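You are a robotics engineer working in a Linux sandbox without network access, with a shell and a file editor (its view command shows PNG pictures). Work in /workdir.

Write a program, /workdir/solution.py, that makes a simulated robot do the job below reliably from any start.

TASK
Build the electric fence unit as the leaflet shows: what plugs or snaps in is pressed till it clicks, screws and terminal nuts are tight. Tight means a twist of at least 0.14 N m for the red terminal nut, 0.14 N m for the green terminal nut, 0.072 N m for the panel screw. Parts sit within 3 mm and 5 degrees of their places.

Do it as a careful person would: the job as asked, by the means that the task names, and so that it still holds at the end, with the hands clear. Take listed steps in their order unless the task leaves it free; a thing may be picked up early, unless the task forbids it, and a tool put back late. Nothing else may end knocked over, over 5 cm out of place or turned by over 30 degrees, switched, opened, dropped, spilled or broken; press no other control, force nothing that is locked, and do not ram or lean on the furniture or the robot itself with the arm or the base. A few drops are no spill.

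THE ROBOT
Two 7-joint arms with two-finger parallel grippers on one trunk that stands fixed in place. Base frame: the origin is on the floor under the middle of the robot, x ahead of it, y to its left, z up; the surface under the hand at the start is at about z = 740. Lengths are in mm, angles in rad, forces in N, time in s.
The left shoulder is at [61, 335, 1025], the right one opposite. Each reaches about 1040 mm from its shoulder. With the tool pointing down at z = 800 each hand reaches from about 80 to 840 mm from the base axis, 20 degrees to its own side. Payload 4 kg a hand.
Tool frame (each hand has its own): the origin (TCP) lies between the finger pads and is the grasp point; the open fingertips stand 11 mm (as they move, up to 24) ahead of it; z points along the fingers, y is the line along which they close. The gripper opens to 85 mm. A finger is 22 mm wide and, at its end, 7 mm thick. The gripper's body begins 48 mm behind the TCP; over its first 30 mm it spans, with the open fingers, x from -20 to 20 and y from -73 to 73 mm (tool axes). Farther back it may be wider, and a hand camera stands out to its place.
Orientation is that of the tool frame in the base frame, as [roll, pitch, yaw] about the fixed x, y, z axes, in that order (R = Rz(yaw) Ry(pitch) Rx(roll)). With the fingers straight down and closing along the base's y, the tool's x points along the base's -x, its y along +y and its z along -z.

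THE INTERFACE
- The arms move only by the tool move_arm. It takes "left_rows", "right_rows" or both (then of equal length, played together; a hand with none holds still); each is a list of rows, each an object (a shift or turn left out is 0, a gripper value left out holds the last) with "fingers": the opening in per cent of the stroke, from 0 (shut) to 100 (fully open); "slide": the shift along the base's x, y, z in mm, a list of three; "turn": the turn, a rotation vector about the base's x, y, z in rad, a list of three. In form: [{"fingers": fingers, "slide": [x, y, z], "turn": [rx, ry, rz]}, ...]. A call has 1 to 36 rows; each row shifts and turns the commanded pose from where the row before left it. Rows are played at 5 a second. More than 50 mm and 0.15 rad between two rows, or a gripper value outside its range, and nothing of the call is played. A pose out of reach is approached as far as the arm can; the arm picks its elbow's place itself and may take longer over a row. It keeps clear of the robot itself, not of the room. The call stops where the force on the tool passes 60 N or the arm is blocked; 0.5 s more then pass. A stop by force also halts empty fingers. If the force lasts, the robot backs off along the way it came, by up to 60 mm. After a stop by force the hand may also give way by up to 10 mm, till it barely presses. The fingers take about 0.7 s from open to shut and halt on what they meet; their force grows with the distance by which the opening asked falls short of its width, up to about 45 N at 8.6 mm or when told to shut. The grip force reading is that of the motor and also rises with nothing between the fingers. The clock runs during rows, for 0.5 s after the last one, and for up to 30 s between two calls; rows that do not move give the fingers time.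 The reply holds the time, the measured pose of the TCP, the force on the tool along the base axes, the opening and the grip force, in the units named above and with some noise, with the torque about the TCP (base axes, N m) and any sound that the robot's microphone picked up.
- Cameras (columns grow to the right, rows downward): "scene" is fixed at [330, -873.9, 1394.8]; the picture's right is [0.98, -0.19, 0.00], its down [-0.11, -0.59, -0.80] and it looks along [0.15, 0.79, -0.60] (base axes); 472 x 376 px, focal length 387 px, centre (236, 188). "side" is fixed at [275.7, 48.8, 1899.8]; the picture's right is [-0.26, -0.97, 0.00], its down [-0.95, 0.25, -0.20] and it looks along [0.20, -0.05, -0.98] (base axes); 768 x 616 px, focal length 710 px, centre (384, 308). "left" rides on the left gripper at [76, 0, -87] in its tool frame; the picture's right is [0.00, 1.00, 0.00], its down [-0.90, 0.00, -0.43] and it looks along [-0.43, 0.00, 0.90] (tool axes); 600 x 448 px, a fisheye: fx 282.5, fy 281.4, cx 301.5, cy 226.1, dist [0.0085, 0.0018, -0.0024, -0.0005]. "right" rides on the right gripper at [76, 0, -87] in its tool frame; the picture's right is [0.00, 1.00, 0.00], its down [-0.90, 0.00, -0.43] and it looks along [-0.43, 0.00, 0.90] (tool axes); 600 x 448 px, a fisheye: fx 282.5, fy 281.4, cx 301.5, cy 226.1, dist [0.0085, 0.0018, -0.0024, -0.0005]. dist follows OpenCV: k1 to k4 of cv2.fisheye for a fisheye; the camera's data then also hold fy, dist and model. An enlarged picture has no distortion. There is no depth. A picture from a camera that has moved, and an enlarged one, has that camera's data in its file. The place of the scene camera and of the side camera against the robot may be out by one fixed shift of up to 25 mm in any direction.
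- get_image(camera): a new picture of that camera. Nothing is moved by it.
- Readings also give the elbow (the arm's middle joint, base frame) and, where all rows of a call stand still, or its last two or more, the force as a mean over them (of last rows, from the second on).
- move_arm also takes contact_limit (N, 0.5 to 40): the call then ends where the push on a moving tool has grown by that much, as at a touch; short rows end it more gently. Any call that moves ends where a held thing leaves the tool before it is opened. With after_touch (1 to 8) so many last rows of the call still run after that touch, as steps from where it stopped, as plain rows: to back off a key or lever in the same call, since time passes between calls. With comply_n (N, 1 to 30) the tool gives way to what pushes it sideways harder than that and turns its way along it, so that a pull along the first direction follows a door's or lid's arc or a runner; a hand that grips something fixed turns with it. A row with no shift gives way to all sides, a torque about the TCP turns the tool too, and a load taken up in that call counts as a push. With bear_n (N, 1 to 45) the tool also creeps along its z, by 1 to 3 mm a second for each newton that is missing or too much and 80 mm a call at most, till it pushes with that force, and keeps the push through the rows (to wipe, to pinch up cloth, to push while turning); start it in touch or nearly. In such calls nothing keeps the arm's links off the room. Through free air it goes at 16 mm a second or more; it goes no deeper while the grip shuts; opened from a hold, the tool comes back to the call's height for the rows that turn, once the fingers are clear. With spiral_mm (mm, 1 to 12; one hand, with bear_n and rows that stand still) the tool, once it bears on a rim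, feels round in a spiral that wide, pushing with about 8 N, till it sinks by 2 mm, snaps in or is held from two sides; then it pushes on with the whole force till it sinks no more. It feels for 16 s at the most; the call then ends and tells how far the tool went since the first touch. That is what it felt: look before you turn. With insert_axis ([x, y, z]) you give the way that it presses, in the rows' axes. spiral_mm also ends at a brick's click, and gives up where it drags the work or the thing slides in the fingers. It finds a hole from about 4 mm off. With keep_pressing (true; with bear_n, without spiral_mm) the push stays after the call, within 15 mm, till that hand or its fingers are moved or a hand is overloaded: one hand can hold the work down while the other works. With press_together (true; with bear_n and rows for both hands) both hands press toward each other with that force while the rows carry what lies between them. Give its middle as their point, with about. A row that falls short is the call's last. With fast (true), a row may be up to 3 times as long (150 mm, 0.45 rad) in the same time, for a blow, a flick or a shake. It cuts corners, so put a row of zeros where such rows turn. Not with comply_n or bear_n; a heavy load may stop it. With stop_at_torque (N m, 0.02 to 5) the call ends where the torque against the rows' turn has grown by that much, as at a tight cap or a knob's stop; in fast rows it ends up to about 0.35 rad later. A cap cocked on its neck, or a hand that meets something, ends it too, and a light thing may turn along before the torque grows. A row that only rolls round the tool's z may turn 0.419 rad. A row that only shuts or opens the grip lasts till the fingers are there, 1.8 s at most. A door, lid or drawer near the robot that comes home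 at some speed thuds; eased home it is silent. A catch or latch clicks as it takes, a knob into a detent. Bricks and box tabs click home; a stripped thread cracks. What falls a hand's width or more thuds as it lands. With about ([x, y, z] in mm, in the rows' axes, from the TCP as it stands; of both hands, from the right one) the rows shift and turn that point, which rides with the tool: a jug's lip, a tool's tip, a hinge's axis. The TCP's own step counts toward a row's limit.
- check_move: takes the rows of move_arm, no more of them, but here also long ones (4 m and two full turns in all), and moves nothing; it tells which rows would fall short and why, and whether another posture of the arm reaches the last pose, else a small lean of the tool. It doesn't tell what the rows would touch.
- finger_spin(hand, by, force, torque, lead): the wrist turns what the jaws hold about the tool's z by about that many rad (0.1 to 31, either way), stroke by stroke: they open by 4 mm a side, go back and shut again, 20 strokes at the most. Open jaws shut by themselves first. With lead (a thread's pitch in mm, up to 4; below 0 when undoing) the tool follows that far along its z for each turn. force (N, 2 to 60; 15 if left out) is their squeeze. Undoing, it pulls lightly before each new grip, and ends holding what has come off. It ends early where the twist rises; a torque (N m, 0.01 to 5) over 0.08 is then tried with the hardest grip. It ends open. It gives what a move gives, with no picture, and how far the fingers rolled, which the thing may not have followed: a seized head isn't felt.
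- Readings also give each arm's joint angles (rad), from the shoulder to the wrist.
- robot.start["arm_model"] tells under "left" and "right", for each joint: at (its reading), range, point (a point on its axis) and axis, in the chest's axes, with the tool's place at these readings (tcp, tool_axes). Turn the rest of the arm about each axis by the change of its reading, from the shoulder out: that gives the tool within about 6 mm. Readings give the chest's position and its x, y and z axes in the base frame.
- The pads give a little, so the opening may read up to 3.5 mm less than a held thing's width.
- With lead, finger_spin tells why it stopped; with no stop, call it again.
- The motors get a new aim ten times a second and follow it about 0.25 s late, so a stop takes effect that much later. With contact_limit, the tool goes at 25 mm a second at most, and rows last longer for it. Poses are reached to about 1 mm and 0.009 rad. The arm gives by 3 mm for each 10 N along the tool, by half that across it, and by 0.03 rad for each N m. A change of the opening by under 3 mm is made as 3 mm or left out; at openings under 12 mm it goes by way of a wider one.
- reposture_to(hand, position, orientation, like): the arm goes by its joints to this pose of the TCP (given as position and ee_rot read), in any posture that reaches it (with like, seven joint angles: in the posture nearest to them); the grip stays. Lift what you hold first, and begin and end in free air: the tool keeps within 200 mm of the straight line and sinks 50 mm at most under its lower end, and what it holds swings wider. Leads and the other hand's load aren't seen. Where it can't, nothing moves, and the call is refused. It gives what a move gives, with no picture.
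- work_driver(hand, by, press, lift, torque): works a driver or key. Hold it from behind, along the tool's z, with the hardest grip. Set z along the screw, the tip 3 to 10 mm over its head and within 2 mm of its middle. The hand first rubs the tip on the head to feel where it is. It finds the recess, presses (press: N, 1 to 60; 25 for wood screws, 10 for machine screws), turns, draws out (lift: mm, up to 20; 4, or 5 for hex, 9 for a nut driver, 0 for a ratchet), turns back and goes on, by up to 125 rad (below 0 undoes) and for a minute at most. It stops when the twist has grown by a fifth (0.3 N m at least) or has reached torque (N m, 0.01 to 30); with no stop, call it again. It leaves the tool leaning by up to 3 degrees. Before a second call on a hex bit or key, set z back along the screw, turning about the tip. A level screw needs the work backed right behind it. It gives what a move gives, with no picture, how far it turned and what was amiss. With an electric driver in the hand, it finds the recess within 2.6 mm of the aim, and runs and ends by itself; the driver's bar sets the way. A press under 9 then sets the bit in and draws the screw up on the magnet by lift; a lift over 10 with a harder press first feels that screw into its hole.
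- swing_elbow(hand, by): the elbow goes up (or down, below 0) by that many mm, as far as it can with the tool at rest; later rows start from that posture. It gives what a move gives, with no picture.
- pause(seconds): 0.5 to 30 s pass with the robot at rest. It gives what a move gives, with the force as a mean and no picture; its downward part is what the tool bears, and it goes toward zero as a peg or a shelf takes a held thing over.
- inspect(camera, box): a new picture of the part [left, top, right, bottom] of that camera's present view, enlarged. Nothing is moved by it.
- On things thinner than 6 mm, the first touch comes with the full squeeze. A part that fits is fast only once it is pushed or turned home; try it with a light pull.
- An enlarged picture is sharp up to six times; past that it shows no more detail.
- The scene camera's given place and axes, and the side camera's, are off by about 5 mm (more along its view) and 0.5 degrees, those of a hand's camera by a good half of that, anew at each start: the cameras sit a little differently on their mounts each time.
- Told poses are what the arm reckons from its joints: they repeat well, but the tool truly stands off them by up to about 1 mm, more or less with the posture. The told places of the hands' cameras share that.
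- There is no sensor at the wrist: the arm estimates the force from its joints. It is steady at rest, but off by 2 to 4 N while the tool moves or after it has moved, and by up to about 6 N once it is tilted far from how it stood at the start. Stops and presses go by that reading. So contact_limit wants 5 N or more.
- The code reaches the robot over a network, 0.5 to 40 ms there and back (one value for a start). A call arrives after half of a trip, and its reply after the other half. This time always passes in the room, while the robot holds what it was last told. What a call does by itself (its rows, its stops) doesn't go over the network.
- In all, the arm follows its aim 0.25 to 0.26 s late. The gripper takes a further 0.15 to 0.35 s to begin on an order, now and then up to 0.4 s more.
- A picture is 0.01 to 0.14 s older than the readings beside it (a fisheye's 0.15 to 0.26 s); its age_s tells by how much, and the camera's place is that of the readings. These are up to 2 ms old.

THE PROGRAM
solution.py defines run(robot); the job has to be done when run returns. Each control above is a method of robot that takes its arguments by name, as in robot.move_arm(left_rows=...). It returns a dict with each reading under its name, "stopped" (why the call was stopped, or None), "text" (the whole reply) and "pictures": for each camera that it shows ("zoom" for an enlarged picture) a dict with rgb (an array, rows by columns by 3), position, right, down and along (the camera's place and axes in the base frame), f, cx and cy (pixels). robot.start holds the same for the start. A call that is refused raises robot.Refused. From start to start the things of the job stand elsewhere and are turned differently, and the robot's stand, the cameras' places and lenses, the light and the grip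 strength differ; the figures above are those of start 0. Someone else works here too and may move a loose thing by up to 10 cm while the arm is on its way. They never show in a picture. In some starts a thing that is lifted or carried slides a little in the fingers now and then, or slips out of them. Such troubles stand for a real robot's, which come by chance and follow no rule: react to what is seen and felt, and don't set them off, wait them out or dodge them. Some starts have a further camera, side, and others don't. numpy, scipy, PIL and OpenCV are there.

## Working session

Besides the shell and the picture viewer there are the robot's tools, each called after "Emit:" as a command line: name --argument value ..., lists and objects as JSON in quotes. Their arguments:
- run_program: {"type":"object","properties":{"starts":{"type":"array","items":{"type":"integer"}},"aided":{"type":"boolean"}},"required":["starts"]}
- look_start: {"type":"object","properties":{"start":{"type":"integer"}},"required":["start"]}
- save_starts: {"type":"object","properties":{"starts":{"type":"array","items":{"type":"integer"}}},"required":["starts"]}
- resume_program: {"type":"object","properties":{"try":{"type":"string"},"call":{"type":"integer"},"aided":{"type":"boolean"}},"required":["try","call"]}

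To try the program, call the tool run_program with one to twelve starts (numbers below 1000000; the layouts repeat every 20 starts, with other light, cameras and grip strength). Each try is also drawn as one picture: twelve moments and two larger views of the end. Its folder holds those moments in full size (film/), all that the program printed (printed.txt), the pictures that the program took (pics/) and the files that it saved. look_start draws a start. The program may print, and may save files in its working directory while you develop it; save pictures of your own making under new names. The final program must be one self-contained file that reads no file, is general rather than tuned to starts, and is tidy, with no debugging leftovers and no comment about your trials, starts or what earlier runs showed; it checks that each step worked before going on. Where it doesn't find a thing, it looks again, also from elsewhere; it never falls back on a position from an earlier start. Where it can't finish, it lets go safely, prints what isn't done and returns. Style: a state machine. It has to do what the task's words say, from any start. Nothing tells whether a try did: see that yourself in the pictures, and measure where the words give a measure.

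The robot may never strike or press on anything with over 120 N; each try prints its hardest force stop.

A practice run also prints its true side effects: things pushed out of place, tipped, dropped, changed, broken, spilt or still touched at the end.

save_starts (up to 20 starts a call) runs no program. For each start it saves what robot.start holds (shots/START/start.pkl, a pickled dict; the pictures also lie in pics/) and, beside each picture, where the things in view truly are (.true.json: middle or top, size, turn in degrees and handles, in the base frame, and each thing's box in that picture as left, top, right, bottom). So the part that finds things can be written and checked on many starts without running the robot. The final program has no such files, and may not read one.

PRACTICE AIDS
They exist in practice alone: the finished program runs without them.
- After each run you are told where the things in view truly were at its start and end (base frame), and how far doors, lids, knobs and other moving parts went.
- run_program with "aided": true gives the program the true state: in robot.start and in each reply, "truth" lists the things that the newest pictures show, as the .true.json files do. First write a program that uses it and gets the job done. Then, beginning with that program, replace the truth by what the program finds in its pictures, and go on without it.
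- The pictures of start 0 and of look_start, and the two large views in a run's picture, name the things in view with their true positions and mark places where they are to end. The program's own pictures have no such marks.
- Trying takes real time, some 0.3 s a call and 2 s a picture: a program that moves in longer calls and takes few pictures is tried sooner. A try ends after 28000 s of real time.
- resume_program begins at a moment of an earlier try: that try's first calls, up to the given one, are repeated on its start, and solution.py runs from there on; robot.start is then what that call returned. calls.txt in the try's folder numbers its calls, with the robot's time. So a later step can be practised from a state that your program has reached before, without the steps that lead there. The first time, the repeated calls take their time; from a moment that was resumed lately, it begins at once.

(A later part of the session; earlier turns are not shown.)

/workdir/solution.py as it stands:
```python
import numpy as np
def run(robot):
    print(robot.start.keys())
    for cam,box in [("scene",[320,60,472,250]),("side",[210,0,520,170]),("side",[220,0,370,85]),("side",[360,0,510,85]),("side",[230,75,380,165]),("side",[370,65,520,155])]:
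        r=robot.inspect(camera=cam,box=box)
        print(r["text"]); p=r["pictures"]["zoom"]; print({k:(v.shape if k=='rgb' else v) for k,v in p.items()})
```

View /workdir/runs/003_start0/film.png

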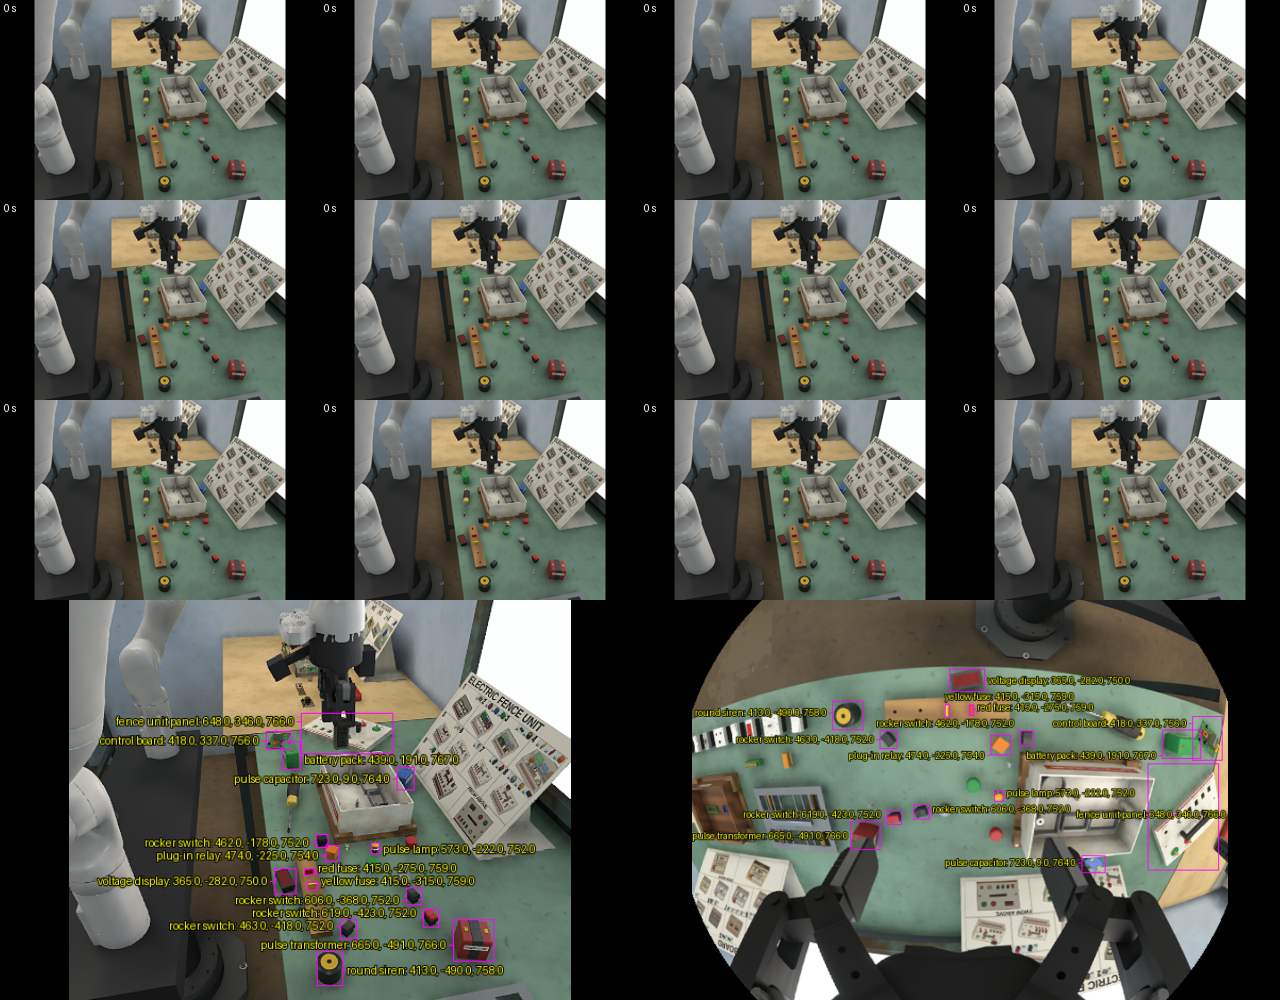

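View /workdir/runs/003_start0/pics/002_zoom.png

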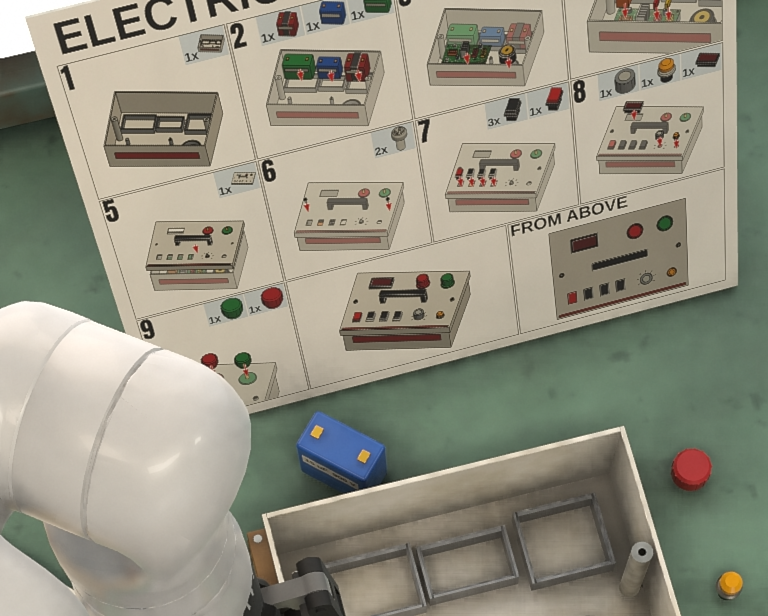

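View /workdir/runs/003_start0/pics/006_zoom.png

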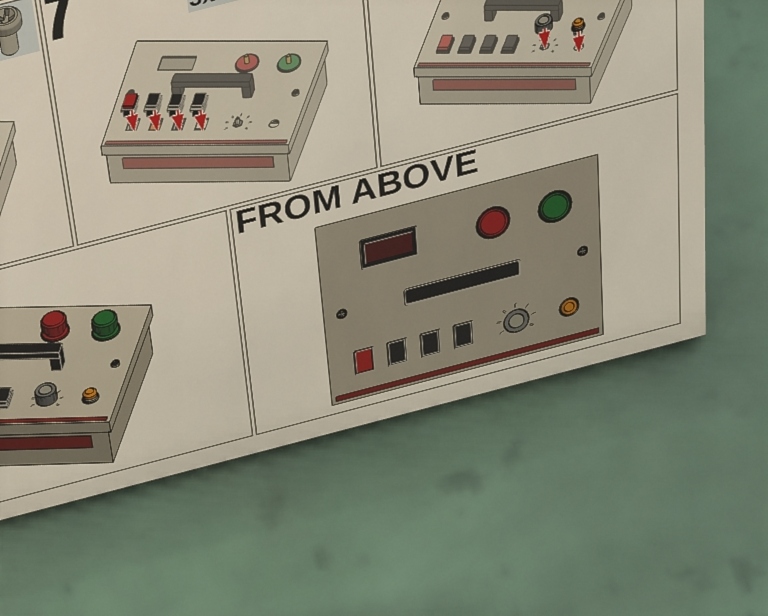

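```bash
mkdir -p /workdir/dev; cd /workdir; cat > dev/lib0.py <<'E'
import numpy as np, pickle, json, time
from scipy.spatial.transform import Rotation as Rot
np.set_printoptions(precision=2, suppress=True, linewidth=200)
def down(yaw=0.0, pitch=0.0):
    """tool down; yaw 0: camera on robot side. pitch>0 tips fingers forward"""
    return Rot.from_euler('z', yaw) * Rot.from_euler('y', -pitch) * Rot.from_euler('xyz', [np.pi, 0, np.pi])
class Bot:
    def __init__(s, robot):
        s.r = robot; s.last = dict(robot.start); s.n=0
    def upd(s, rep):
        s.last.update({k: v for k, v in rep.items()}); return rep
    def pos(s, h): return np.array(s.last[h + '_position'], float)
    def rot(s, h): return Rot.from_euler('xyz', s.last[h + '_ee_rot'])
    def rows(s, h, p=None, R=None, fingers=None, step=45, astep=0.14):
        d = np.zeros(3) if p is None else np.array(p, float) - s.pos(h)
        w = np.zeros(3) if R is None else (R * s.rot(h).inv()).as_rotvec()
        n = max(1, int(np.ceil(max(np.linalg.norm(d) / step, np.linalg.norm(w) / astep))))
        rows = [dict(slide=list(map(float,d / n)), turn=list(map(float,w / n))) for _ in range(n)]
        if fingers is not None: rows[0]['fingers'] = float(fingers)
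        return rows
    def go(s, h, p=None, R=None, fingers=None, step=45, astep=0.14, **kw):
        rows = s.rows(h, p, R, fingers, step, astep)
        for i in range(0, len(rows), 36):
            rep = s.upd(s.r.move_arm(**{h + '_rows': rows[i:i + 36]}, **kw))
            if rep['stopped']: print('STOP', rep['stopped']); break
        return rep
    def pic(s, cam, name=None):
        rep = s.r.get_image(camera=cam); p = rep['pictures'][cam]
        return p, rep
    def zoom(s, cam, box):
        rep = s.r.inspect(camera=cam, box=[int(b) for b in box]); return rep['pictures']['zoom'], rep
E
cat dev/lib0.py > solution.py; cat >> solution.py <<'E'
def run(robot):
    b=Bot(robot)
    print(json.dumps(robot.start['truth'])[:1500])
    t=time.time()
    r=b.go('left',[500,350,1050]); print(r['text']); print(r.keys(), r['pictures'].keys(), time.time()-t)
    r=b.go('right',[640,-110,1080],down(0,0.35)); print(r['text'],time.time()-t)
    p,r=b.pic('right'); print(r['text'], r.keys(),time.time()-t)
    b.zoom('right',[100,30,500,330])
    r=b.go('right',[700,-110,1130],down(0,0.55)); print(r['text'])
    p,r=b.pic('right')
    b.zoom('right',[100,30,500,330])
    for y in (30,130,230):
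        for x in (120,240,360):
            b.zoom('right',[x,y,x+134,y+100])
    print(time.time()-t)
E
```

```text
(no output)
```

Emit:
run_program --starts '[0]' --aided true

```text
start 0: the program ran to its end; ended at 5 s after 16 calls; force stops 0; side effects: none; picture: runs/004_start0/film.png
truly, at the start (base frame, mm): battery pack middle [439.0, 191.0, 767.0], turned 95.0 degrees; pulse capacitor middle [723.0, 9.0, 764.0], turned 47.0 degrees; pulse transformer middle [665.0, -491.0, 766.0], turned -16.0 degrees; round siren middle [413.0, -490.0, 758.0], turned -80.0 degrees; control board middle [418.0, 337.0, 756.0], turned 69.0 degrees; fence unit panel middle [648.0, 346.0, 766.0], turned -47.0 degrees; plug-in relay middle [474.0, -225.0, 754.0], turned -34.0 degrees; red fuse middle [415.0, -275.0, 759.0], turned -90.0 degrees; yellow fuse middle [415.0, -315.0, 759.0], turned -90.0 degrees; panel screw middle [594.0, -470.0, 748.0], turned -163.0 degrees; rocker switch middle [619.0, -423.0, 752.0], turned 12.0 degrees; rocker switch middle [606.0, -368.0, 752.0], turned -163.0 degrees; rocker switch middle [462.0, -178.0, 752.0], turned -90.0 degrees; rocker switch middle [463.0, -418.0, 752.0], turned 128.0 degrees; voltage display middle [365.0, -282.0, 750.0], turned 102.0 degrees; pulse lamp middle [573.0, -222.0, 752.0], turned 73.0 degrees
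truly, at the end (base frame, mm): battery pack middle [439.0, 191.0, 767.0], turned 95.0 degrees; pulse capacitor middle [723.0, 9.0, 764.0], turned 47.0 degrees; pulse transformer middle [665.0, -491.0, 766.0], turned -16.0 degrees; round siren middle [413.0, -490.0, 758.0], turned -80.0 degrees; control board middle [418.0, 337.0, 756.0], turned 69.0 degrees; fence unit panel middle [648.0, 346.0, 766.0], turned -47.0 degrees; plug-in relay middle [474.0, -225.0, 754.0], turned -34.0 degrees; red fuse middle [415.0, -275.0, 759.0], turned -90.0 degrees; yellow fuse middle [415.0, -315.0, 759.0], turned -90.0 degrees; panel screw middle [594.0, -470.0, 748.0], turned -163.0 degrees; rocker switch middle [619.0, -423.0, 752.0], turned 12.0 degrees; rocker switch middle [606.0, -368.0, 752.0], turned -163.0 degrees; rocker switch middle [462.0, -178.0, 752.0], turned -90.0 degrees; rocker switch middle [463.0, -418.0, 752.0], turned 128.0 degrees; voltage display middle [365.0, -282.0, 750.0], turned 102.0 degrees; pulse lamp middle [573.0, -222.0, 752.0], turned 73.0 degrees
.14, 0.002, 3.142]
right_force: [-0.1, 0.8, -1.6]
right_moment: [-0.12, -0.02, 0.04]
right_grip_width: 85.2
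right_grasp_force: 0.1
right_joint angles: [-0.756, 0.538, -1.419, 1.449, 0.531, 1.597, 2.52]
right_elbow: [204.9, -481.9, 1389.0]
left joints allow a turn about the tool's z of: [0.873, -6.283]
chest position: [-0.1, 0.1, 1024.8]
chest axes: [[1.0, 0.0001, 0.0], [-0.0001, 1.0, 0.0], [0.0, 0.0, 1.0]]
dict_keys(['stopped', 'text', 'time', 'left_position', 'left_ee_rot', 'left_force', 'left_moment', 'left_grip_width', 'left_grasp_force', 'left_joint angles', 'left_elbow', 'right_position', 'right_ee_rot', 'right_force', 'right_moment', 'right_grip_width', 'right_grasp_force', 'right_joint angles', 'right_elbow', "left joints allow a turn about the tool's z of", 'chest position', 'chest axes', 'truth', 'pictures']) dict_keys([]) 1.6713602542877197
time: 3.7
left_position: [500.0, 349.5, 1050.3]
left_ee_rot: [-3.141, 0.0, -3.14]
left_force: [-0.2, 0.0, -1.6]
left_moment: [-0.08, -0.01, 0.15]
left_grip_width: 85.2
left_grasp_force: 0.0
left_joint angles: [-0.422, 0.374, -0.55, 1.442, 0.195, 1.381, 3.005]
left_elbow: [195.0, 397.0, 1417.9]
right_position: [639.7, -109.6, 1079.7]
right_ee_rot: [-3.136, 0.346, -3.138]
right_force: [0.5, 0.7, -0.8]
right_moment: [0.03, 0.02, 0.11]
right_grip_width: 85.2
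right_grasp_force: 0.1
right_joint angles: [-0.04, 0.728, -1.087, 1.082, 0.897, 1.428, 2.274]
right_elbow: [335.1, -350.1, 1342.9]
right joints allow a turn about the tool's z of: [5.76, -0.873]
chest position: [-0.1, 0.1, 1024.8]
chest axes: [[1.0, 0.0001, 0.0], [-0.0001, 1.0, 0.0], [0.0, 0.0, 1.0]] 2.8182966709136963
taken dict_keys(['stopped', 'text', 'taken', 'truth', 'pictures']) 4.585136413574219
time: 4.8
left_position: [500.1, 349.6, 1050.4]
left_ee_rot: [-3.141, 0.0, -3.14]
left_force: [-0.3, 0.0, -1.5]
left_moment: [-0.06, -0.04, 0.17]
left_grip_width: 85.2
left_grasp_force: 0.1
left_joint angles: [-0.422, 0.374, -0.55, 1.442, 0.195, 1.381, 3.005]
left_elbow: [195.0, 397.0, 1417.9]
right_position: [699.9, -110.1, 1130.3]
right_ee_rot: [3.133, 0.55, 3.136]
right_force: [0.3, 0.2, -0.2]
right_moment: [0.22, 0.17, -0.05]
right_grip_width: 85.2
right_grasp_force: 0.1
right_joint angles: [-0.021, 0.716, -1.075, 1.004, 1.025, 1.333, 2.293]
right_elbow: [332.0, -344.9, 1346.1]
right joints allow a turn about the tool's z of: [5.76, -0.698]
chest position: [-0.1, 0.1, 1024.8]
chest axes: [[1.0, 0.0, 0.0], [0.0, 1.0, 0.0], [0.0, 0.0, 1.0]]
21.804563760757446
```

```bash
cd /workdir; head -c 1700 runs/004_start0/printed.txt; ls runs/004_start0/pics; python3 -c "
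from PIL import Image
im=Image.open('runs/004_start0/pics/004_zoom.png').rotate(180).resize((1200,896),Image.LANCZOS); im.save('pics/a.png')"
```

```text
[{"name": "battery pack", "centre": [439.0, 191.0, 767.0], "size": [70.0, 38.0, 54.0], "yaw": 95.0, "tilt": 0, "foot_top_z": [740.0, 794.0]}, {"name": "pulse capacitor", "centre": [723.0, 9.0, 764.0], "size": [54.0, 30.0, 48.0], "yaw": 47.0, "tilt": 0, "foot_top_z": [740.0, 788.0]}, {"name": "pulse transformer", "centre": [665.0, -491.0, 766.0], "size": [50.0, 44.0, 53.0], "yaw": -16.0, "tilt": 0, "foot_top_z": [740.0, 793.0]}, {"name": "round siren", "centre": [413.0, -490.0, 758.0], "size": [42.0, 42.0, 36.0], "yaw": -80.0, "tilt": 0, "foot_top_z": [740.0, 776.0]}, {"name": "control board", "centre": [418.0, 337.0, 756.0], "size": [110.0, 56.0, 32.0], "yaw": 69.0, "tilt": 0, "foot_top_z": [740.0, 772.0]}, {"name": "fence unit panel", "centre": [648.0, 346.0, 766.0], "size": [248.0, 178.0, 52.0], "yaw": -47.0, "tilt": 0, "foot_top_z": [740.0, 792.0]}, {"name": "plug-in relay", "centre": [474.0, -225.0, 754.0], "size": [22.0, 22.0, 29.0], "yaw": -34.0, "tilt": 0, "foot_top_z": [740.0, 769.0]}, {"name": "red fuse", "centre": [415.0, -275.0, 759.0], "size": [5.0, 19.0, 21.0], "yaw": -90.0, "tilt": 0, "foot_top_z": [749.0, 770.0]}, {"name": "yellow fuse", "centre": [415.0, -315.0, 759.0], "size": [5.0, 19.0, 21.0], "yaw": -90.0, "tilt": 0, "foot_top_z": [749.0, 770.0]}, {"name": "panel screw", "centre": [594.0, -470.0, 748.0], "size": [9.0, 9.0, 16.0], "yaw": -163.0, "tilt": 0, "foot_top_z": [740.0, 756.0]}, {"name": "rocker switch", "centre": [619.0, -423.0, 752.0], "size": [18
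time: 1.9
left_position: [499.9, 350.0, 1050.5]
left_ee_rot: [-3.14, 0.002, -3.14]
left_force: [-0.4, -0.8, -2.1]
left_moment: [0.04, -0.04, 0.2]
left_grip_width: 85.2
left_grasp_force: 0.1
left_join000_left.json
000_left.png
000_right.json
000_right.png
000_scene.json
000_scene.png
000_side.json
000_side.png
003_right.json
003_right.png
004_zoom.json
004_zoom.png
006_right.json
006_right.png
007_zoom.json
007_zoom.png
008_zoom.json
008_zoom.png
009_zoom.json
009_zoom.png
010_zoom.json
010_zoom.png
011_zoom.json
011_zoom.png
012_zoom.json
012_zoom.png
014_zoom.json
014_zoom.png
015_zoom.json
015_zoom.png
016_zoom.json
016_zoom.png
017_zoom.json
017_zoom.png
```

```bash
cd /workdir; python3 -c "
from PIL import Image
a=Image.open('runs/004_start0/pics/007_zoom.png').rotate(180);b=Image.open('runs/004_start0/pics/006_right.png').rotate(180)
c=Image.new('RGB',(1200,448)); c.paste(a,(0,0)); c.paste(b,(600,0)); c.save('pics/b.png')"
```

```text
(no output)
```

View /workdir/pics/b.png

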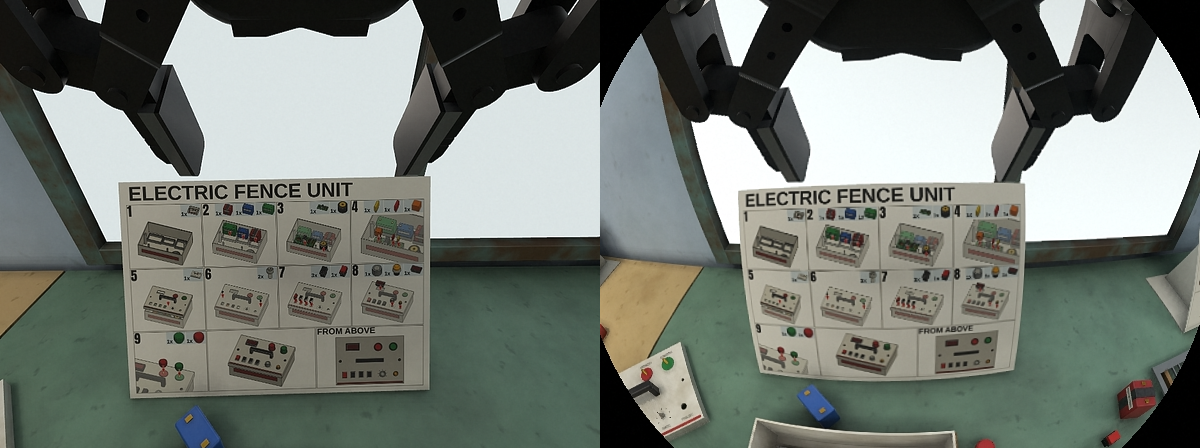

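```bash
cd /workdir; python3 -c "
from PIL import Image
L=['008','009','010','011','012','014']
import glob
print(sorted(glob.glob('runs/004_start0/pics/*zoom.png')))
c=Image.new('RGB',(1800,896))
for i,n in enumerate(L):
    a=Image.open(f'runs/004_start0/pics/{n}_zoom.png'); c.paste(a,((i%3)*600,(i//3)*448))
c.rotate(180).save('pics/b.png')"
```

```text
['runs/004_start0/pics/004_zoom.png', 'runs/004_start0/pics/007_zoom.png', 'runs/004_start0/pics/008_zoom.png', 'runs/004_start0/pics/009_zoom.png', 'runs/004_start0/pics/010_zoom.png', 'runs/004_start0/pics/011_zoom.png', 'runs/004_start0/pics/012_zoom.png', 'runs/004_start0/pics/014_zoom.png', 'runs/004_start0/pics/015_zoom.png', 'runs/004_start0/pics/016_zoom.png', 'runs/004_start0/pics/017_zoom.png']
```

View /workdir/pics/b.png

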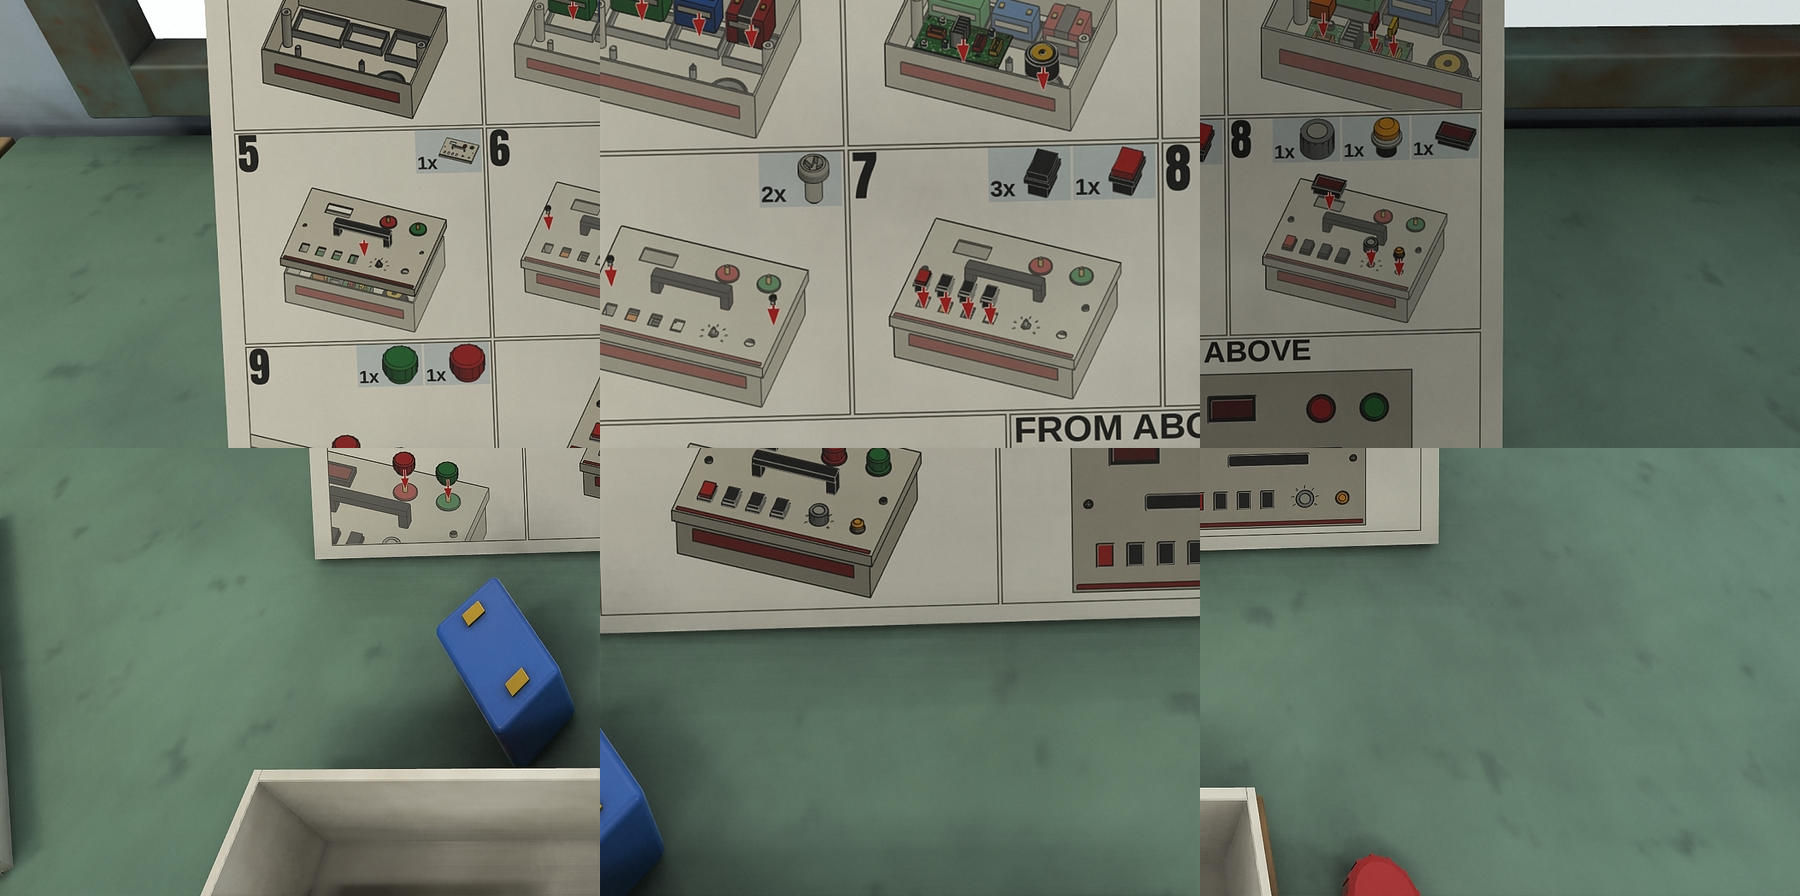

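```bash
cd /workdir; cat >> dev/lib0.py <<'E'
CAM_P=np.array([76.,0,-87.])
def cam_of(b,h):
    R=b.rot(h); a=np.arcsin(0.4305)
    return dict(position=b.pos(h)+R.apply(CAM_P),right=R.apply([0,1,0]),down=R.apply([-np.cos(a),0,-np.sin(a)]),along=R.apply([-np.sin(a),0,np.cos(a)]),**{k:b.r.start['pictures'][h][k] for k in ('f','fy','cx','cy','dist','model')})
def project(c,P):
    d=np.asarray(P,float)-c['position']; x,y,z=d@c['right'],d@c['down'],d@c['along']
    if 'dist' in c:
        r=np.hypot(x,y)+1e-9; t=np.arctan2(r,z); k=c['dist']; td=t*(1+k[0]*t**2+k[1]*t**4+k[2]*t**6+k[3]*t**8)
        return np.stack([c['cx']+c['f']*td*x/r,c['cy']+c['fy']*td*y/r],-1)
    return np.stack([c['cx']+c['f']*x/z,c['cy']+c['f']*y/z],-1)
def zoom_at(b,h,P,w_mm,name=None):
    c=cam_of(b,h); uv=project(c,P); w=w_mm*c['f']/np.linalg.norm(np.array(P)-c['position']); w=max(w,100); hh=w*448/600
    box=[max(0,uv[0]-w/2),max(0,uv[1]-hh/2),min(600,uv[0]+w/2),min(448,uv[1]+hh/2)]
    p,r=b.zoom(h,box)
    if name: pickle.dump(p,open(name+'.pkl','wb'))
    return p
def view(b,h,P,dist,yaw=0.0,tilt=0.0,off=0.0):
    """camera 'dist' from P, line of sight tilted 'tilt' from vertical (forward), target 'off' rad above picture centre"""
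    R=down(yaw,tilt-np.arcsin(0.4305)+off)
    los=Rot.from_euler('z',yaw).apply([np.sin(tilt),0,-np.cos(tilt)])
    c=np.array(P,float)-dist*los
    return b.go(h,c-R.apply(CAM_P),R)
E
cat dev/lib0.py > solution.py; cat >> solution.py <<'E'
def run(robot):
    b=Bot(robot)
    b.go('left',[500,350,1050])
    r=b.go('right',[780,-110,1080],down(0,0.55))
    p,r=b.pic('right'); pickle.dump(p,open('leaf.pkl','wb'))
    for x in (130,230,330,430):
        b.zoom('right',[x,150,x+134,250])
    o=0.445
    # housing from straight above and obliquely
    H=[590,-40,760]
    view(b,'right',H,330,0,0,o); zoom_at(b,'right',H,340,'h0')
    for i,(dx,dy) in enumerate([(45,60),(45,-60),(-45,60),(-45,-60)]):
        P=[590+dx,-40+dy,760]; view(b,'right',P,250,0,0,o); zoom_at(b,'right',P,160,f'h{i+1}')
    view(b,'right',H,330,0,0.6,0.3); zoom_at(b,'right',H,340,'h5')
    T={t['name']+str(i):t for i,t in enumerate(robot.start['truth'])}
    pts=[t['centre'] for t in robot.start['truth'] if t['centre'][1]<100 ]+[[560,-280,750],[650,-215,750],[610,-320,748],[420,0,750],[415,-310,750]]
    for i,P in enumerate(pts):
        view(b,'right',P,230,0,0.75,0.3); zoom_at(b,'right',P,90,f'p{i}o')
        view(b,'right',P,220,0,0.0,o); zoom_at(b,'right',P,90,f'p{i}t')
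    b.go('right',[450,-350,1050],down())
    for i,(P,w) in enumerate([([439,191,767],110),([418,337,756],140),([648,346,766],330)]):
        view(b,'left',P,230+w/4,0,0.75,0.3); zoom_at(b,'left',P,w,f'q{i}o')
        view(b,'left',P,220+w/4,0,0.0,o); zoom_at(b,'left',P,w,f'q{i}t')
E
```

```text
(no output)
```

Emit:
run_program --starts '[0]'

```text
start 0: the program crashed; ended at 12 s after 19 calls; force stops 0; side effects: none; picture: runs/005_start0/film.png
truly, at the start (base frame, mm): battery pack middle [439.0, 191.0, 767.0], turned 95.0 degrees; pulse capacitor middle [723.0, 9.0, 764.0], turned 47.0 degrees; pulse transformer middle [665.0, -491.0, 766.0], turned -16.0 degrees; round siren middle [413.0, -490.0, 758.0], turned -80.0 degrees; control board middle [418.0, 337.0, 756.0], turned 69.0 degrees; fence unit panel middle [648.0, 346.0, 766.0], turned -47.0 degrees; plug-in relay middle [474.0, -225.0, 754.0], turned -34.0 degrees; red fuse middle [415.0, -275.0, 759.0], turned -90.0 degrees; yellow fuse middle [415.0, -315.0, 759.0], turned -90.0 degrees; panel screw middle [594.0, -470.0, 748.0], turned -163.0 degrees; rocker switch middle [619.0, -423.0, 752.0], turned 12.0 degrees; rocker switch middle [606.0, -368.0, 752.0], turned -163.0 degrees; rocker switch middle [462.0, -178.0, 752.0], turned -90.0 degrees; rocker switch middle [463.0, -418.0, 752.0], turned 128.0 degrees; voltage display middle [365.0, -282.0, 750.0], turned 102.0 degrees; pulse lamp middle [573.0, -222.0, 752.0], turned 73.0 degrees
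truly, at the end (base frame, mm): battery pack middle [439.0, 191.0, 767.0], turned 95.0 degrees; pulse capacitor middle [723.0, 9.0, 764.0], turned 47.0 degrees; pulse transformer middle [665.0, -491.0, 766.0], turned -16.0 degrees; round siren middle [413.0, -490.0, 758.0], turned -80.0 degrees; control board middle [418.0, 337.0, 756.0], turned 69.0 degrees; fence unit panel middle [648.0, 346.0, 766.0], turned -47.0 degrees; plug-in relay middle [474.0, -225.0, 754.0], turned -34.0 degrees; red fuse middle [415.0, -275.0, 759.0], turned -90.0 degrees; yellow fuse middle [415.0, -315.0, 759.0], turned -90.0 degrees; panel screw middle [594.0, -470.0, 748.0], turned -163.0 degrees; panel screw middle [513.0, -205.0, 748.0], turned 155.0 degrees; rocker switch middle [619.0, -423.0, 752.0], turned 12.0 degrees; rocker switch middle [606.0, -368.0, 752.0], turned -163.0 degrees; rocker switch middle [462.0, -178.0, 752.0], turned -90.0 degrees; rocker switch middle [463.0, -418.0, 752.0], turned 128.0 degrees; voltage display middle [365.0, -282.0, 750.0], turned 102.0 degrees
Traceback (most recent call last):
  File "solution.py", line 68, in run
    T={t['name']+str(i):t for i,t in enumerate(robot.start['truth'])}
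                                               ~~~~~~~~~~~^^^^^^^^^
KeyError: 'truth'
```

Emit:
run_program --starts '[0]' --aided true

```text
start 0: the program ran to its end; ended at 108 s after 104 calls; force stops 0; side effects: none; picture: runs/006_start0/film.png
truly, at the start (base frame, mm): battery pack middle [439.0, 191.0, 767.0], turned 95.0 degrees; pulse capacitor middle [723.0, 9.0, 764.0], turned 47.0 degrees; pulse transformer middle [665.0, -491.0, 766.0], turned -16.0 degrees; round siren middle [413.0, -490.0, 758.0], turned -80.0 degrees; control board middle [418.0, 337.0, 756.0], turned 69.0 degrees; fence unit panel middle [648.0, 346.0, 766.0], turned -47.0 degrees; plug-in relay middle [474.0, -225.0, 754.0], turned -34.0 degrees; red fuse middle [415.0, -275.0, 759.0], turned -90.0 degrees; yellow fuse middle [415.0, -315.0, 759.0], turned -90.0 degrees; panel screw middle [594.0, -470.0, 748.0], turned -163.0 degrees; rocker switch middle [619.0, -423.0, 752.0], turned 12.0 degrees; rocker switch middle [606.0, -368.0, 752.0], turned -163.0 degrees; rocker switch middle [462.0, -178.0, 752.0], turned -90.0 degrees; rocker switch middle [463.0, -418.0, 752.0], turned 128.0 degrees; voltage display middle [365.0, -282.0, 750.0], turned 102.0 degrees; pulse lamp middle [573.0, -222.0, 752.0], turned 73.0 degrees
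truly, at the end (base frame, mm): battery pack middle [439.0, 191.0, 767.0], turned 95.0 degrees; pulse capacitor middle [723.0, 9.0, 764.0], turned 47.0 degrees; pulse transformer middle [665.0, -491.0, 766.0], turned -16.0 degrees; round siren middle [413.0, -490.0, 758.0], turned -80.0 degrees; control board middle [418.0, 337.0, 756.0], turned 69.0 degrees; fence unit panel middle [648.0, 346.0, 766.0], turned -47.0 degrees; plug-in relay middle [474.0, -225.0, 754.0], turned -34.0 degrees; red fuse middle [415.0, -275.0, 759.0], turned -90.0 degrees; yellow fuse middle [415.0, -315.0, 759.0], turned -90.0 degrees; panel screw middle [594.0, -470.0, 748.0], turned -163.0 degrees; rocker switch middle [619.0, -423.0, 752.0], turned 12.0 degrees; rocker switch middle [606.0, -368.0, 752.0], turned -163.0 degrees; rocker switch middle [462.0, -178.0, 752.0], turned -90.0 degrees; rocker switch middle [463.0, -418.0, 752.0], turned 128.0 degrees; voltage display middle [365.0, -282.0, 750.0], turned 102.0 degrees; pulse lamp middle [573.0, -222.0, 752.0], turned 73.0 degrees
```

```bash
cd /workdir; ls runs/006_start0 runs/006_start0/*/ | tr '\n' ' '
```

```text
runs/006_start0: calls.txt film film.png h0.pkl h1.pkl h2.pkl h3.pkl h4.pkl h5.pkl leaf.pkl p0o.pkl p0t.pkl p10o.pkl p10t.pkl p11o.pkl p11t.pkl p12o.pkl p12t.pkl p13o.pkl p13t.pkl p14o.pkl p14t.pkl p15o.pkl p15t.pkl p16o.pkl p16t.pkl p17o.pkl p17t.pkl p1o.pkl p1t.pkl p2o.pkl p2t.pkl p3o.pkl p3t.pkl p4o.pkl p4t.pkl p5o.pkl p5t.pkl p6o.pkl p6t.pkl p7o.pkl p7t.pkl p8o.pkl p8t.pkl p9o.pkl p9t.pkl pics printed.txt q0o.pkl q0t.pkl q1o.pkl q1t.pkl q2o.pkl q2t.pkl solution.py  runs/006_start0/film/: 00_0s.png 01_12s.png 02_18s.png 03_30s.png 04_42s.png 05_48s.png 06_59s.png 07_65s.png 08_76s.png 09_92s.png 10_98s.png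 11_108s.png  runs/006_start0/pics/: 000_left.json 000_left.png 000_right.json 000_right.png 000_scene.json 000_scene.png 000_side.json 000_side.png 003_right.json 003_right.png 004_zoom.json 004_zoom.png 005_zoom.json 005_zoom.png 006_zoom.json 006_zoom.png 007_zoom.json 007_zoom.png 010_zoom.json 010_zoom.png 012_zoom.json 012_zoom.png 014_zoom.json 014_zoom.png 016_zoom.json 016_zoom.png 019_zoom.json 019_zoom.png 021_zoom.json 021_zoom.png 023_zoom.json 023_zoom.png 026_zoom.json 026_zoom.png 028_zoom.json 028_zoom.png 031_zoom.json 031_zoom.png 033_zoom.json 033_zoom.png 036_zoom.json 036_zoom.png 038_zoom.json 038_zoom.png 040_zoom.json 040_zoom.png 043_zoom.json 043_zoom.png 045_zoom.json 045_zoom.png 047_zoom.json 047_zoom.png 050_zoom.json 050_zoom.png 052_zoom.json 052_zoom.png 054_zoom.json 054_zoom.png 057_zoom.json 057_zoom.png 059_zoom.json 059_zoom.png 061_zoom.json 061_zoom.png 064_zoom.json 064_zoom.png 066_zoom.json 066_zoom.png 069_zoom.json 069_zoom.png 071_zoom.json 071_zoom.png 073_zoom.json 073_zoom.png 076_zoom.json 076_zoom.png 078_zoom.json 078_zoom.png 080_zoom.json 080_zoom.png 083_zoom.json 083_zoom.png 085_zoom.json 085_zoom.png 087_zoom.json 087_zoom.png 090_zoom.json 090_zoom.png 092_zoom.json 092_zoom.png 094_zoom.json 094_zoom.png 097_zoom.json 097_zoom.png 099_zoom.json 099_zoom.png 101_zoom.json 101_zoom.png 104_zoom.json 104_zoom.png 106_zoom.json 106_zoom.png 110_zoom.json 110_zoom.png 112_zoom.json 112_zoom.png 114_zoom.json 114_zoom.png 117_zoom.json 117_zoom.png 119_zoom.json 119_zoom.png 121_zoom.json 121_zoom.png 
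```

```bash
cd /workdir; cat > dev/mont.py <<'E'
import sys,pickle,numpy as np,cv2
from PIL import Image
def load(f):
    return pickle.load(open(f,'rb'))['rgb'] if f.endswith('.pkl') else np.array(Image.open(f).convert('RGB'))
def mont(ims,cols,scale=1.0,rot=True,out='/workdir/pics/m.png',labels=None):
    ims=[load(i) if isinstance(i,str) else i for i in ims]
    ims=[np.ascontiguousarray(i[::-1,::-1] if rot else i) for i in ims]
    ims=[cv2.resize(i,None,fx=scale,fy=scale,interpolation=cv2.INTER_AREA if scale<1 else cv2.INTER_CUBIC) for i in ims]
    ims=[np.dstack([i]*3) if i.ndim==2 else i for i in ims]
    h=max(i.shape[0] for i in ims); w=max(i.shape[1] for i in ims); rows=-(-len(ims)//cols)
    c=np.zeros((rows*h,cols*w,3),np.uint8)
    for k,i in enumerate(ims):
        y,x=(k//cols)*h,(k%cols)*w; c[y:y+i.shape[0],x:x+i.shape[1]]=i
        if labels: cv2.putText(c,str(labels[k]),(x+3,y+14),0,0.45,(255,255,0),1,cv2.LINE_AA)
    Image.fromarray(c).save(out)
if __name__=='__main__':
    import os
    mont(sys.argv[3:],int(sys.argv[1]),float(sys.argv[2]),labels=[os.path.basename(f)[:-4] for f in sys.argv[3:]])
E
R=runs/006_start0; python3 dev/mont.py 2 1 $R/pics/00[4567]_zoom.png; cp pics/m.png pics/m1.png;  python3 dev/mont.py 3 1 $R/h[0-5].pkl; cp pics/m.png pics/m2.png
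```

```text
(no output)
```

View /workdir/pics/m1.png

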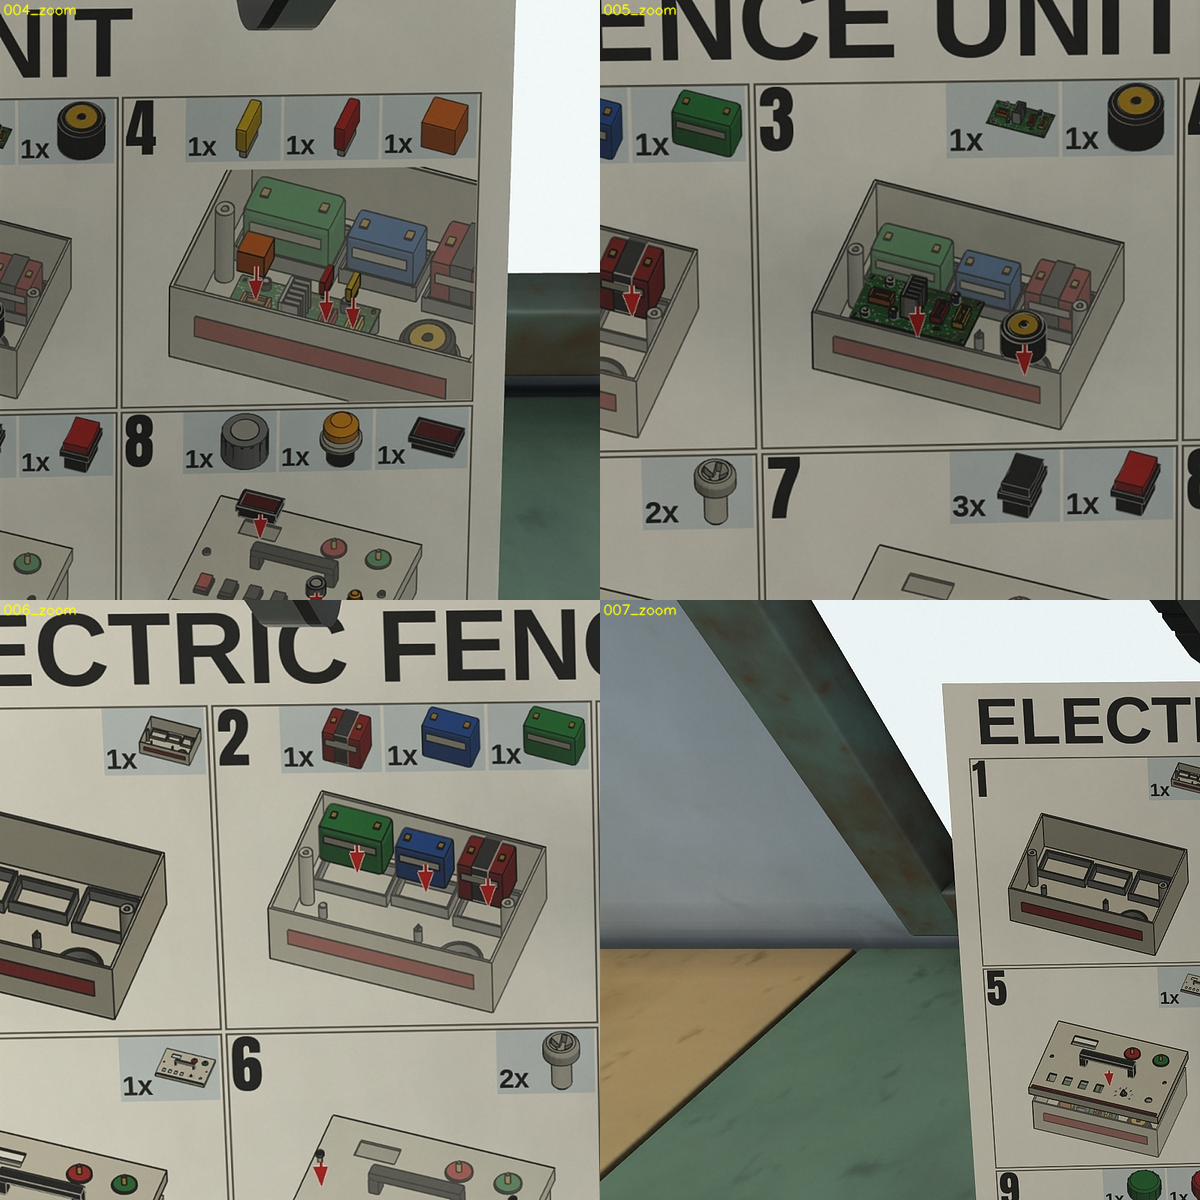

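View /workdir/pics/m2.png

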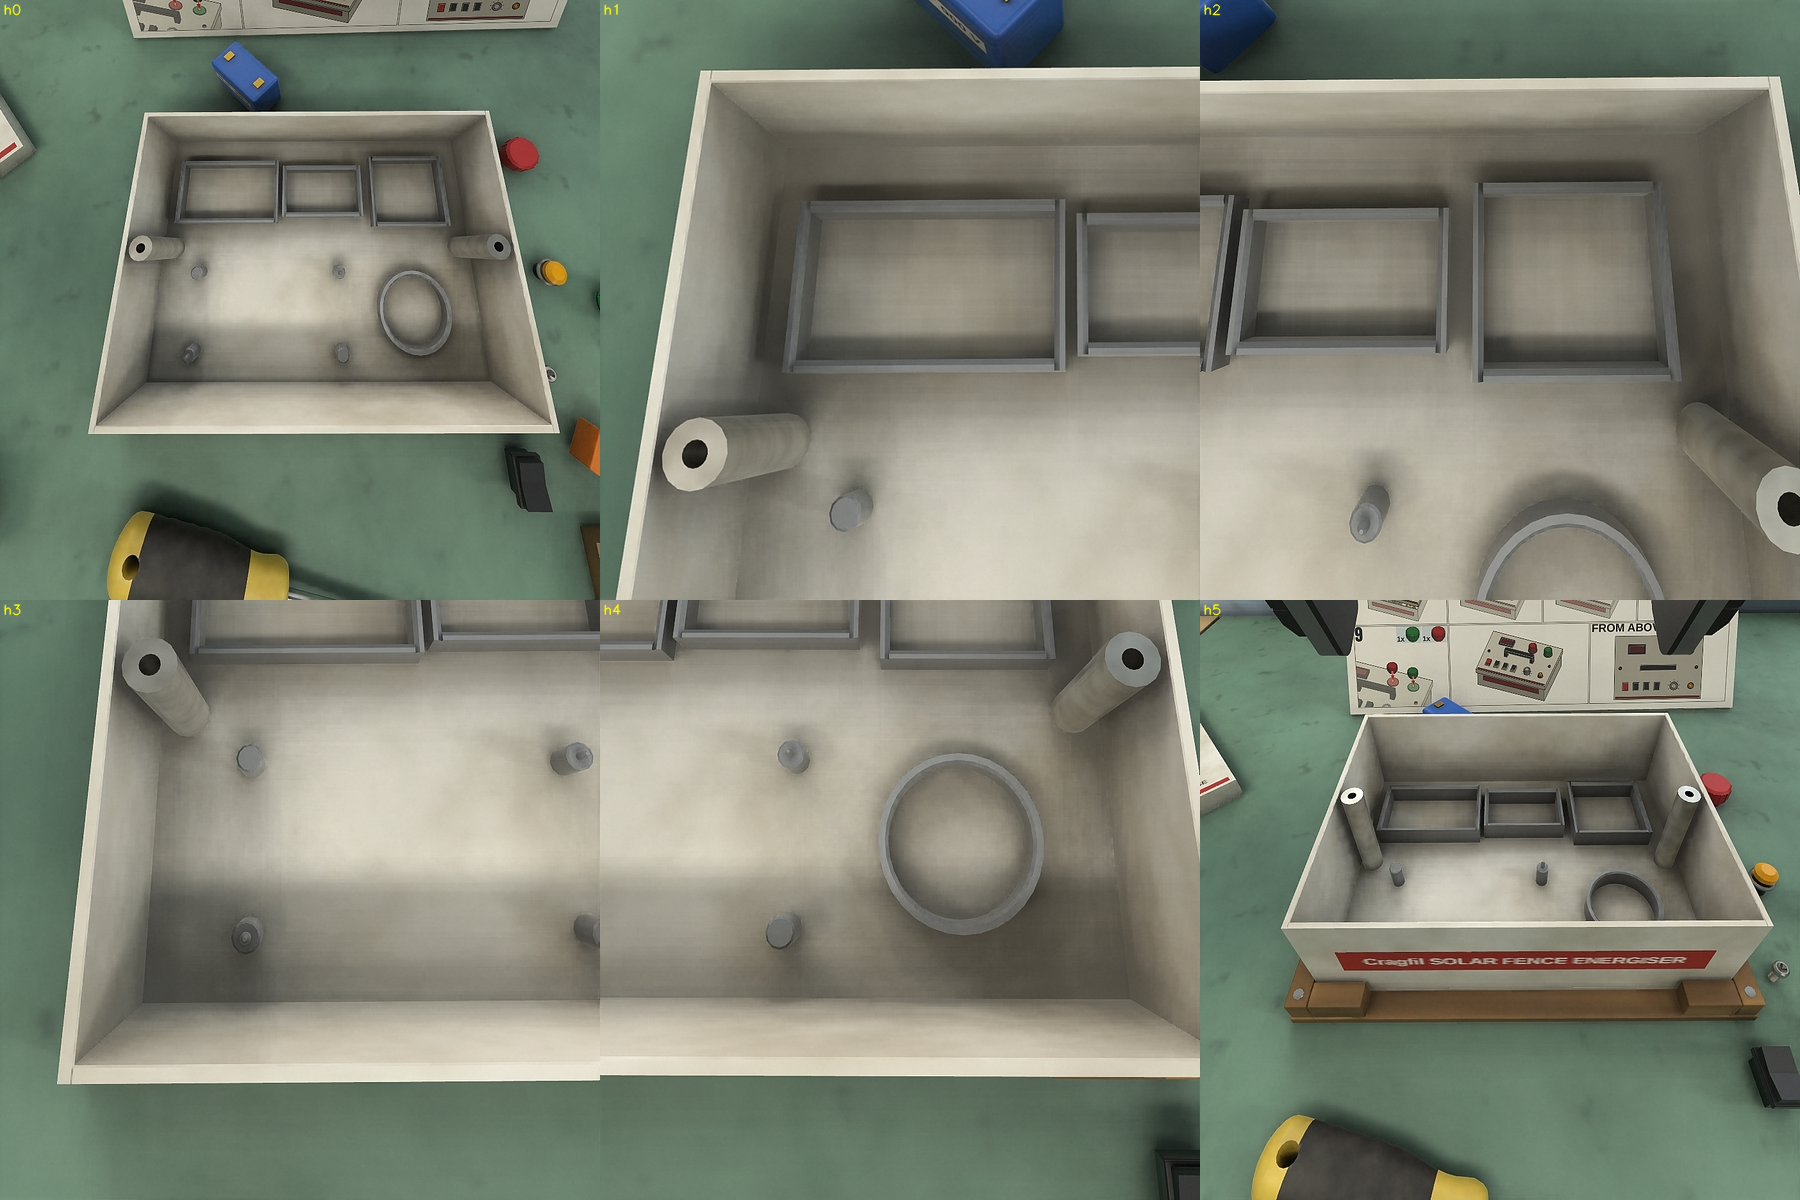

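```bash
cd /workdir; R=runs/006_start0; python3 dev/mont.py 6 0.5 $(for i in 0 1 2 3 4 5 6 7 8 9 10 11; do echo $R/p${i}o.pkl $R/p${i}t.pkl; done); cp pics/m.png pics/m1.png;  python3 dev/mont.py 6 0.5 $(for i in 12 13 14 15 16 17; do echo $R/p${i}o.pkl $R/p${i}t.pkl; done) ; cp pics/m.png pics/m2.png; python3 dev/mont.py 3 1 $R/q[012]o.pkl $R/q[012]t.pkl; cp pics/m.png pics/m3.png
```

```text
(no output)
```

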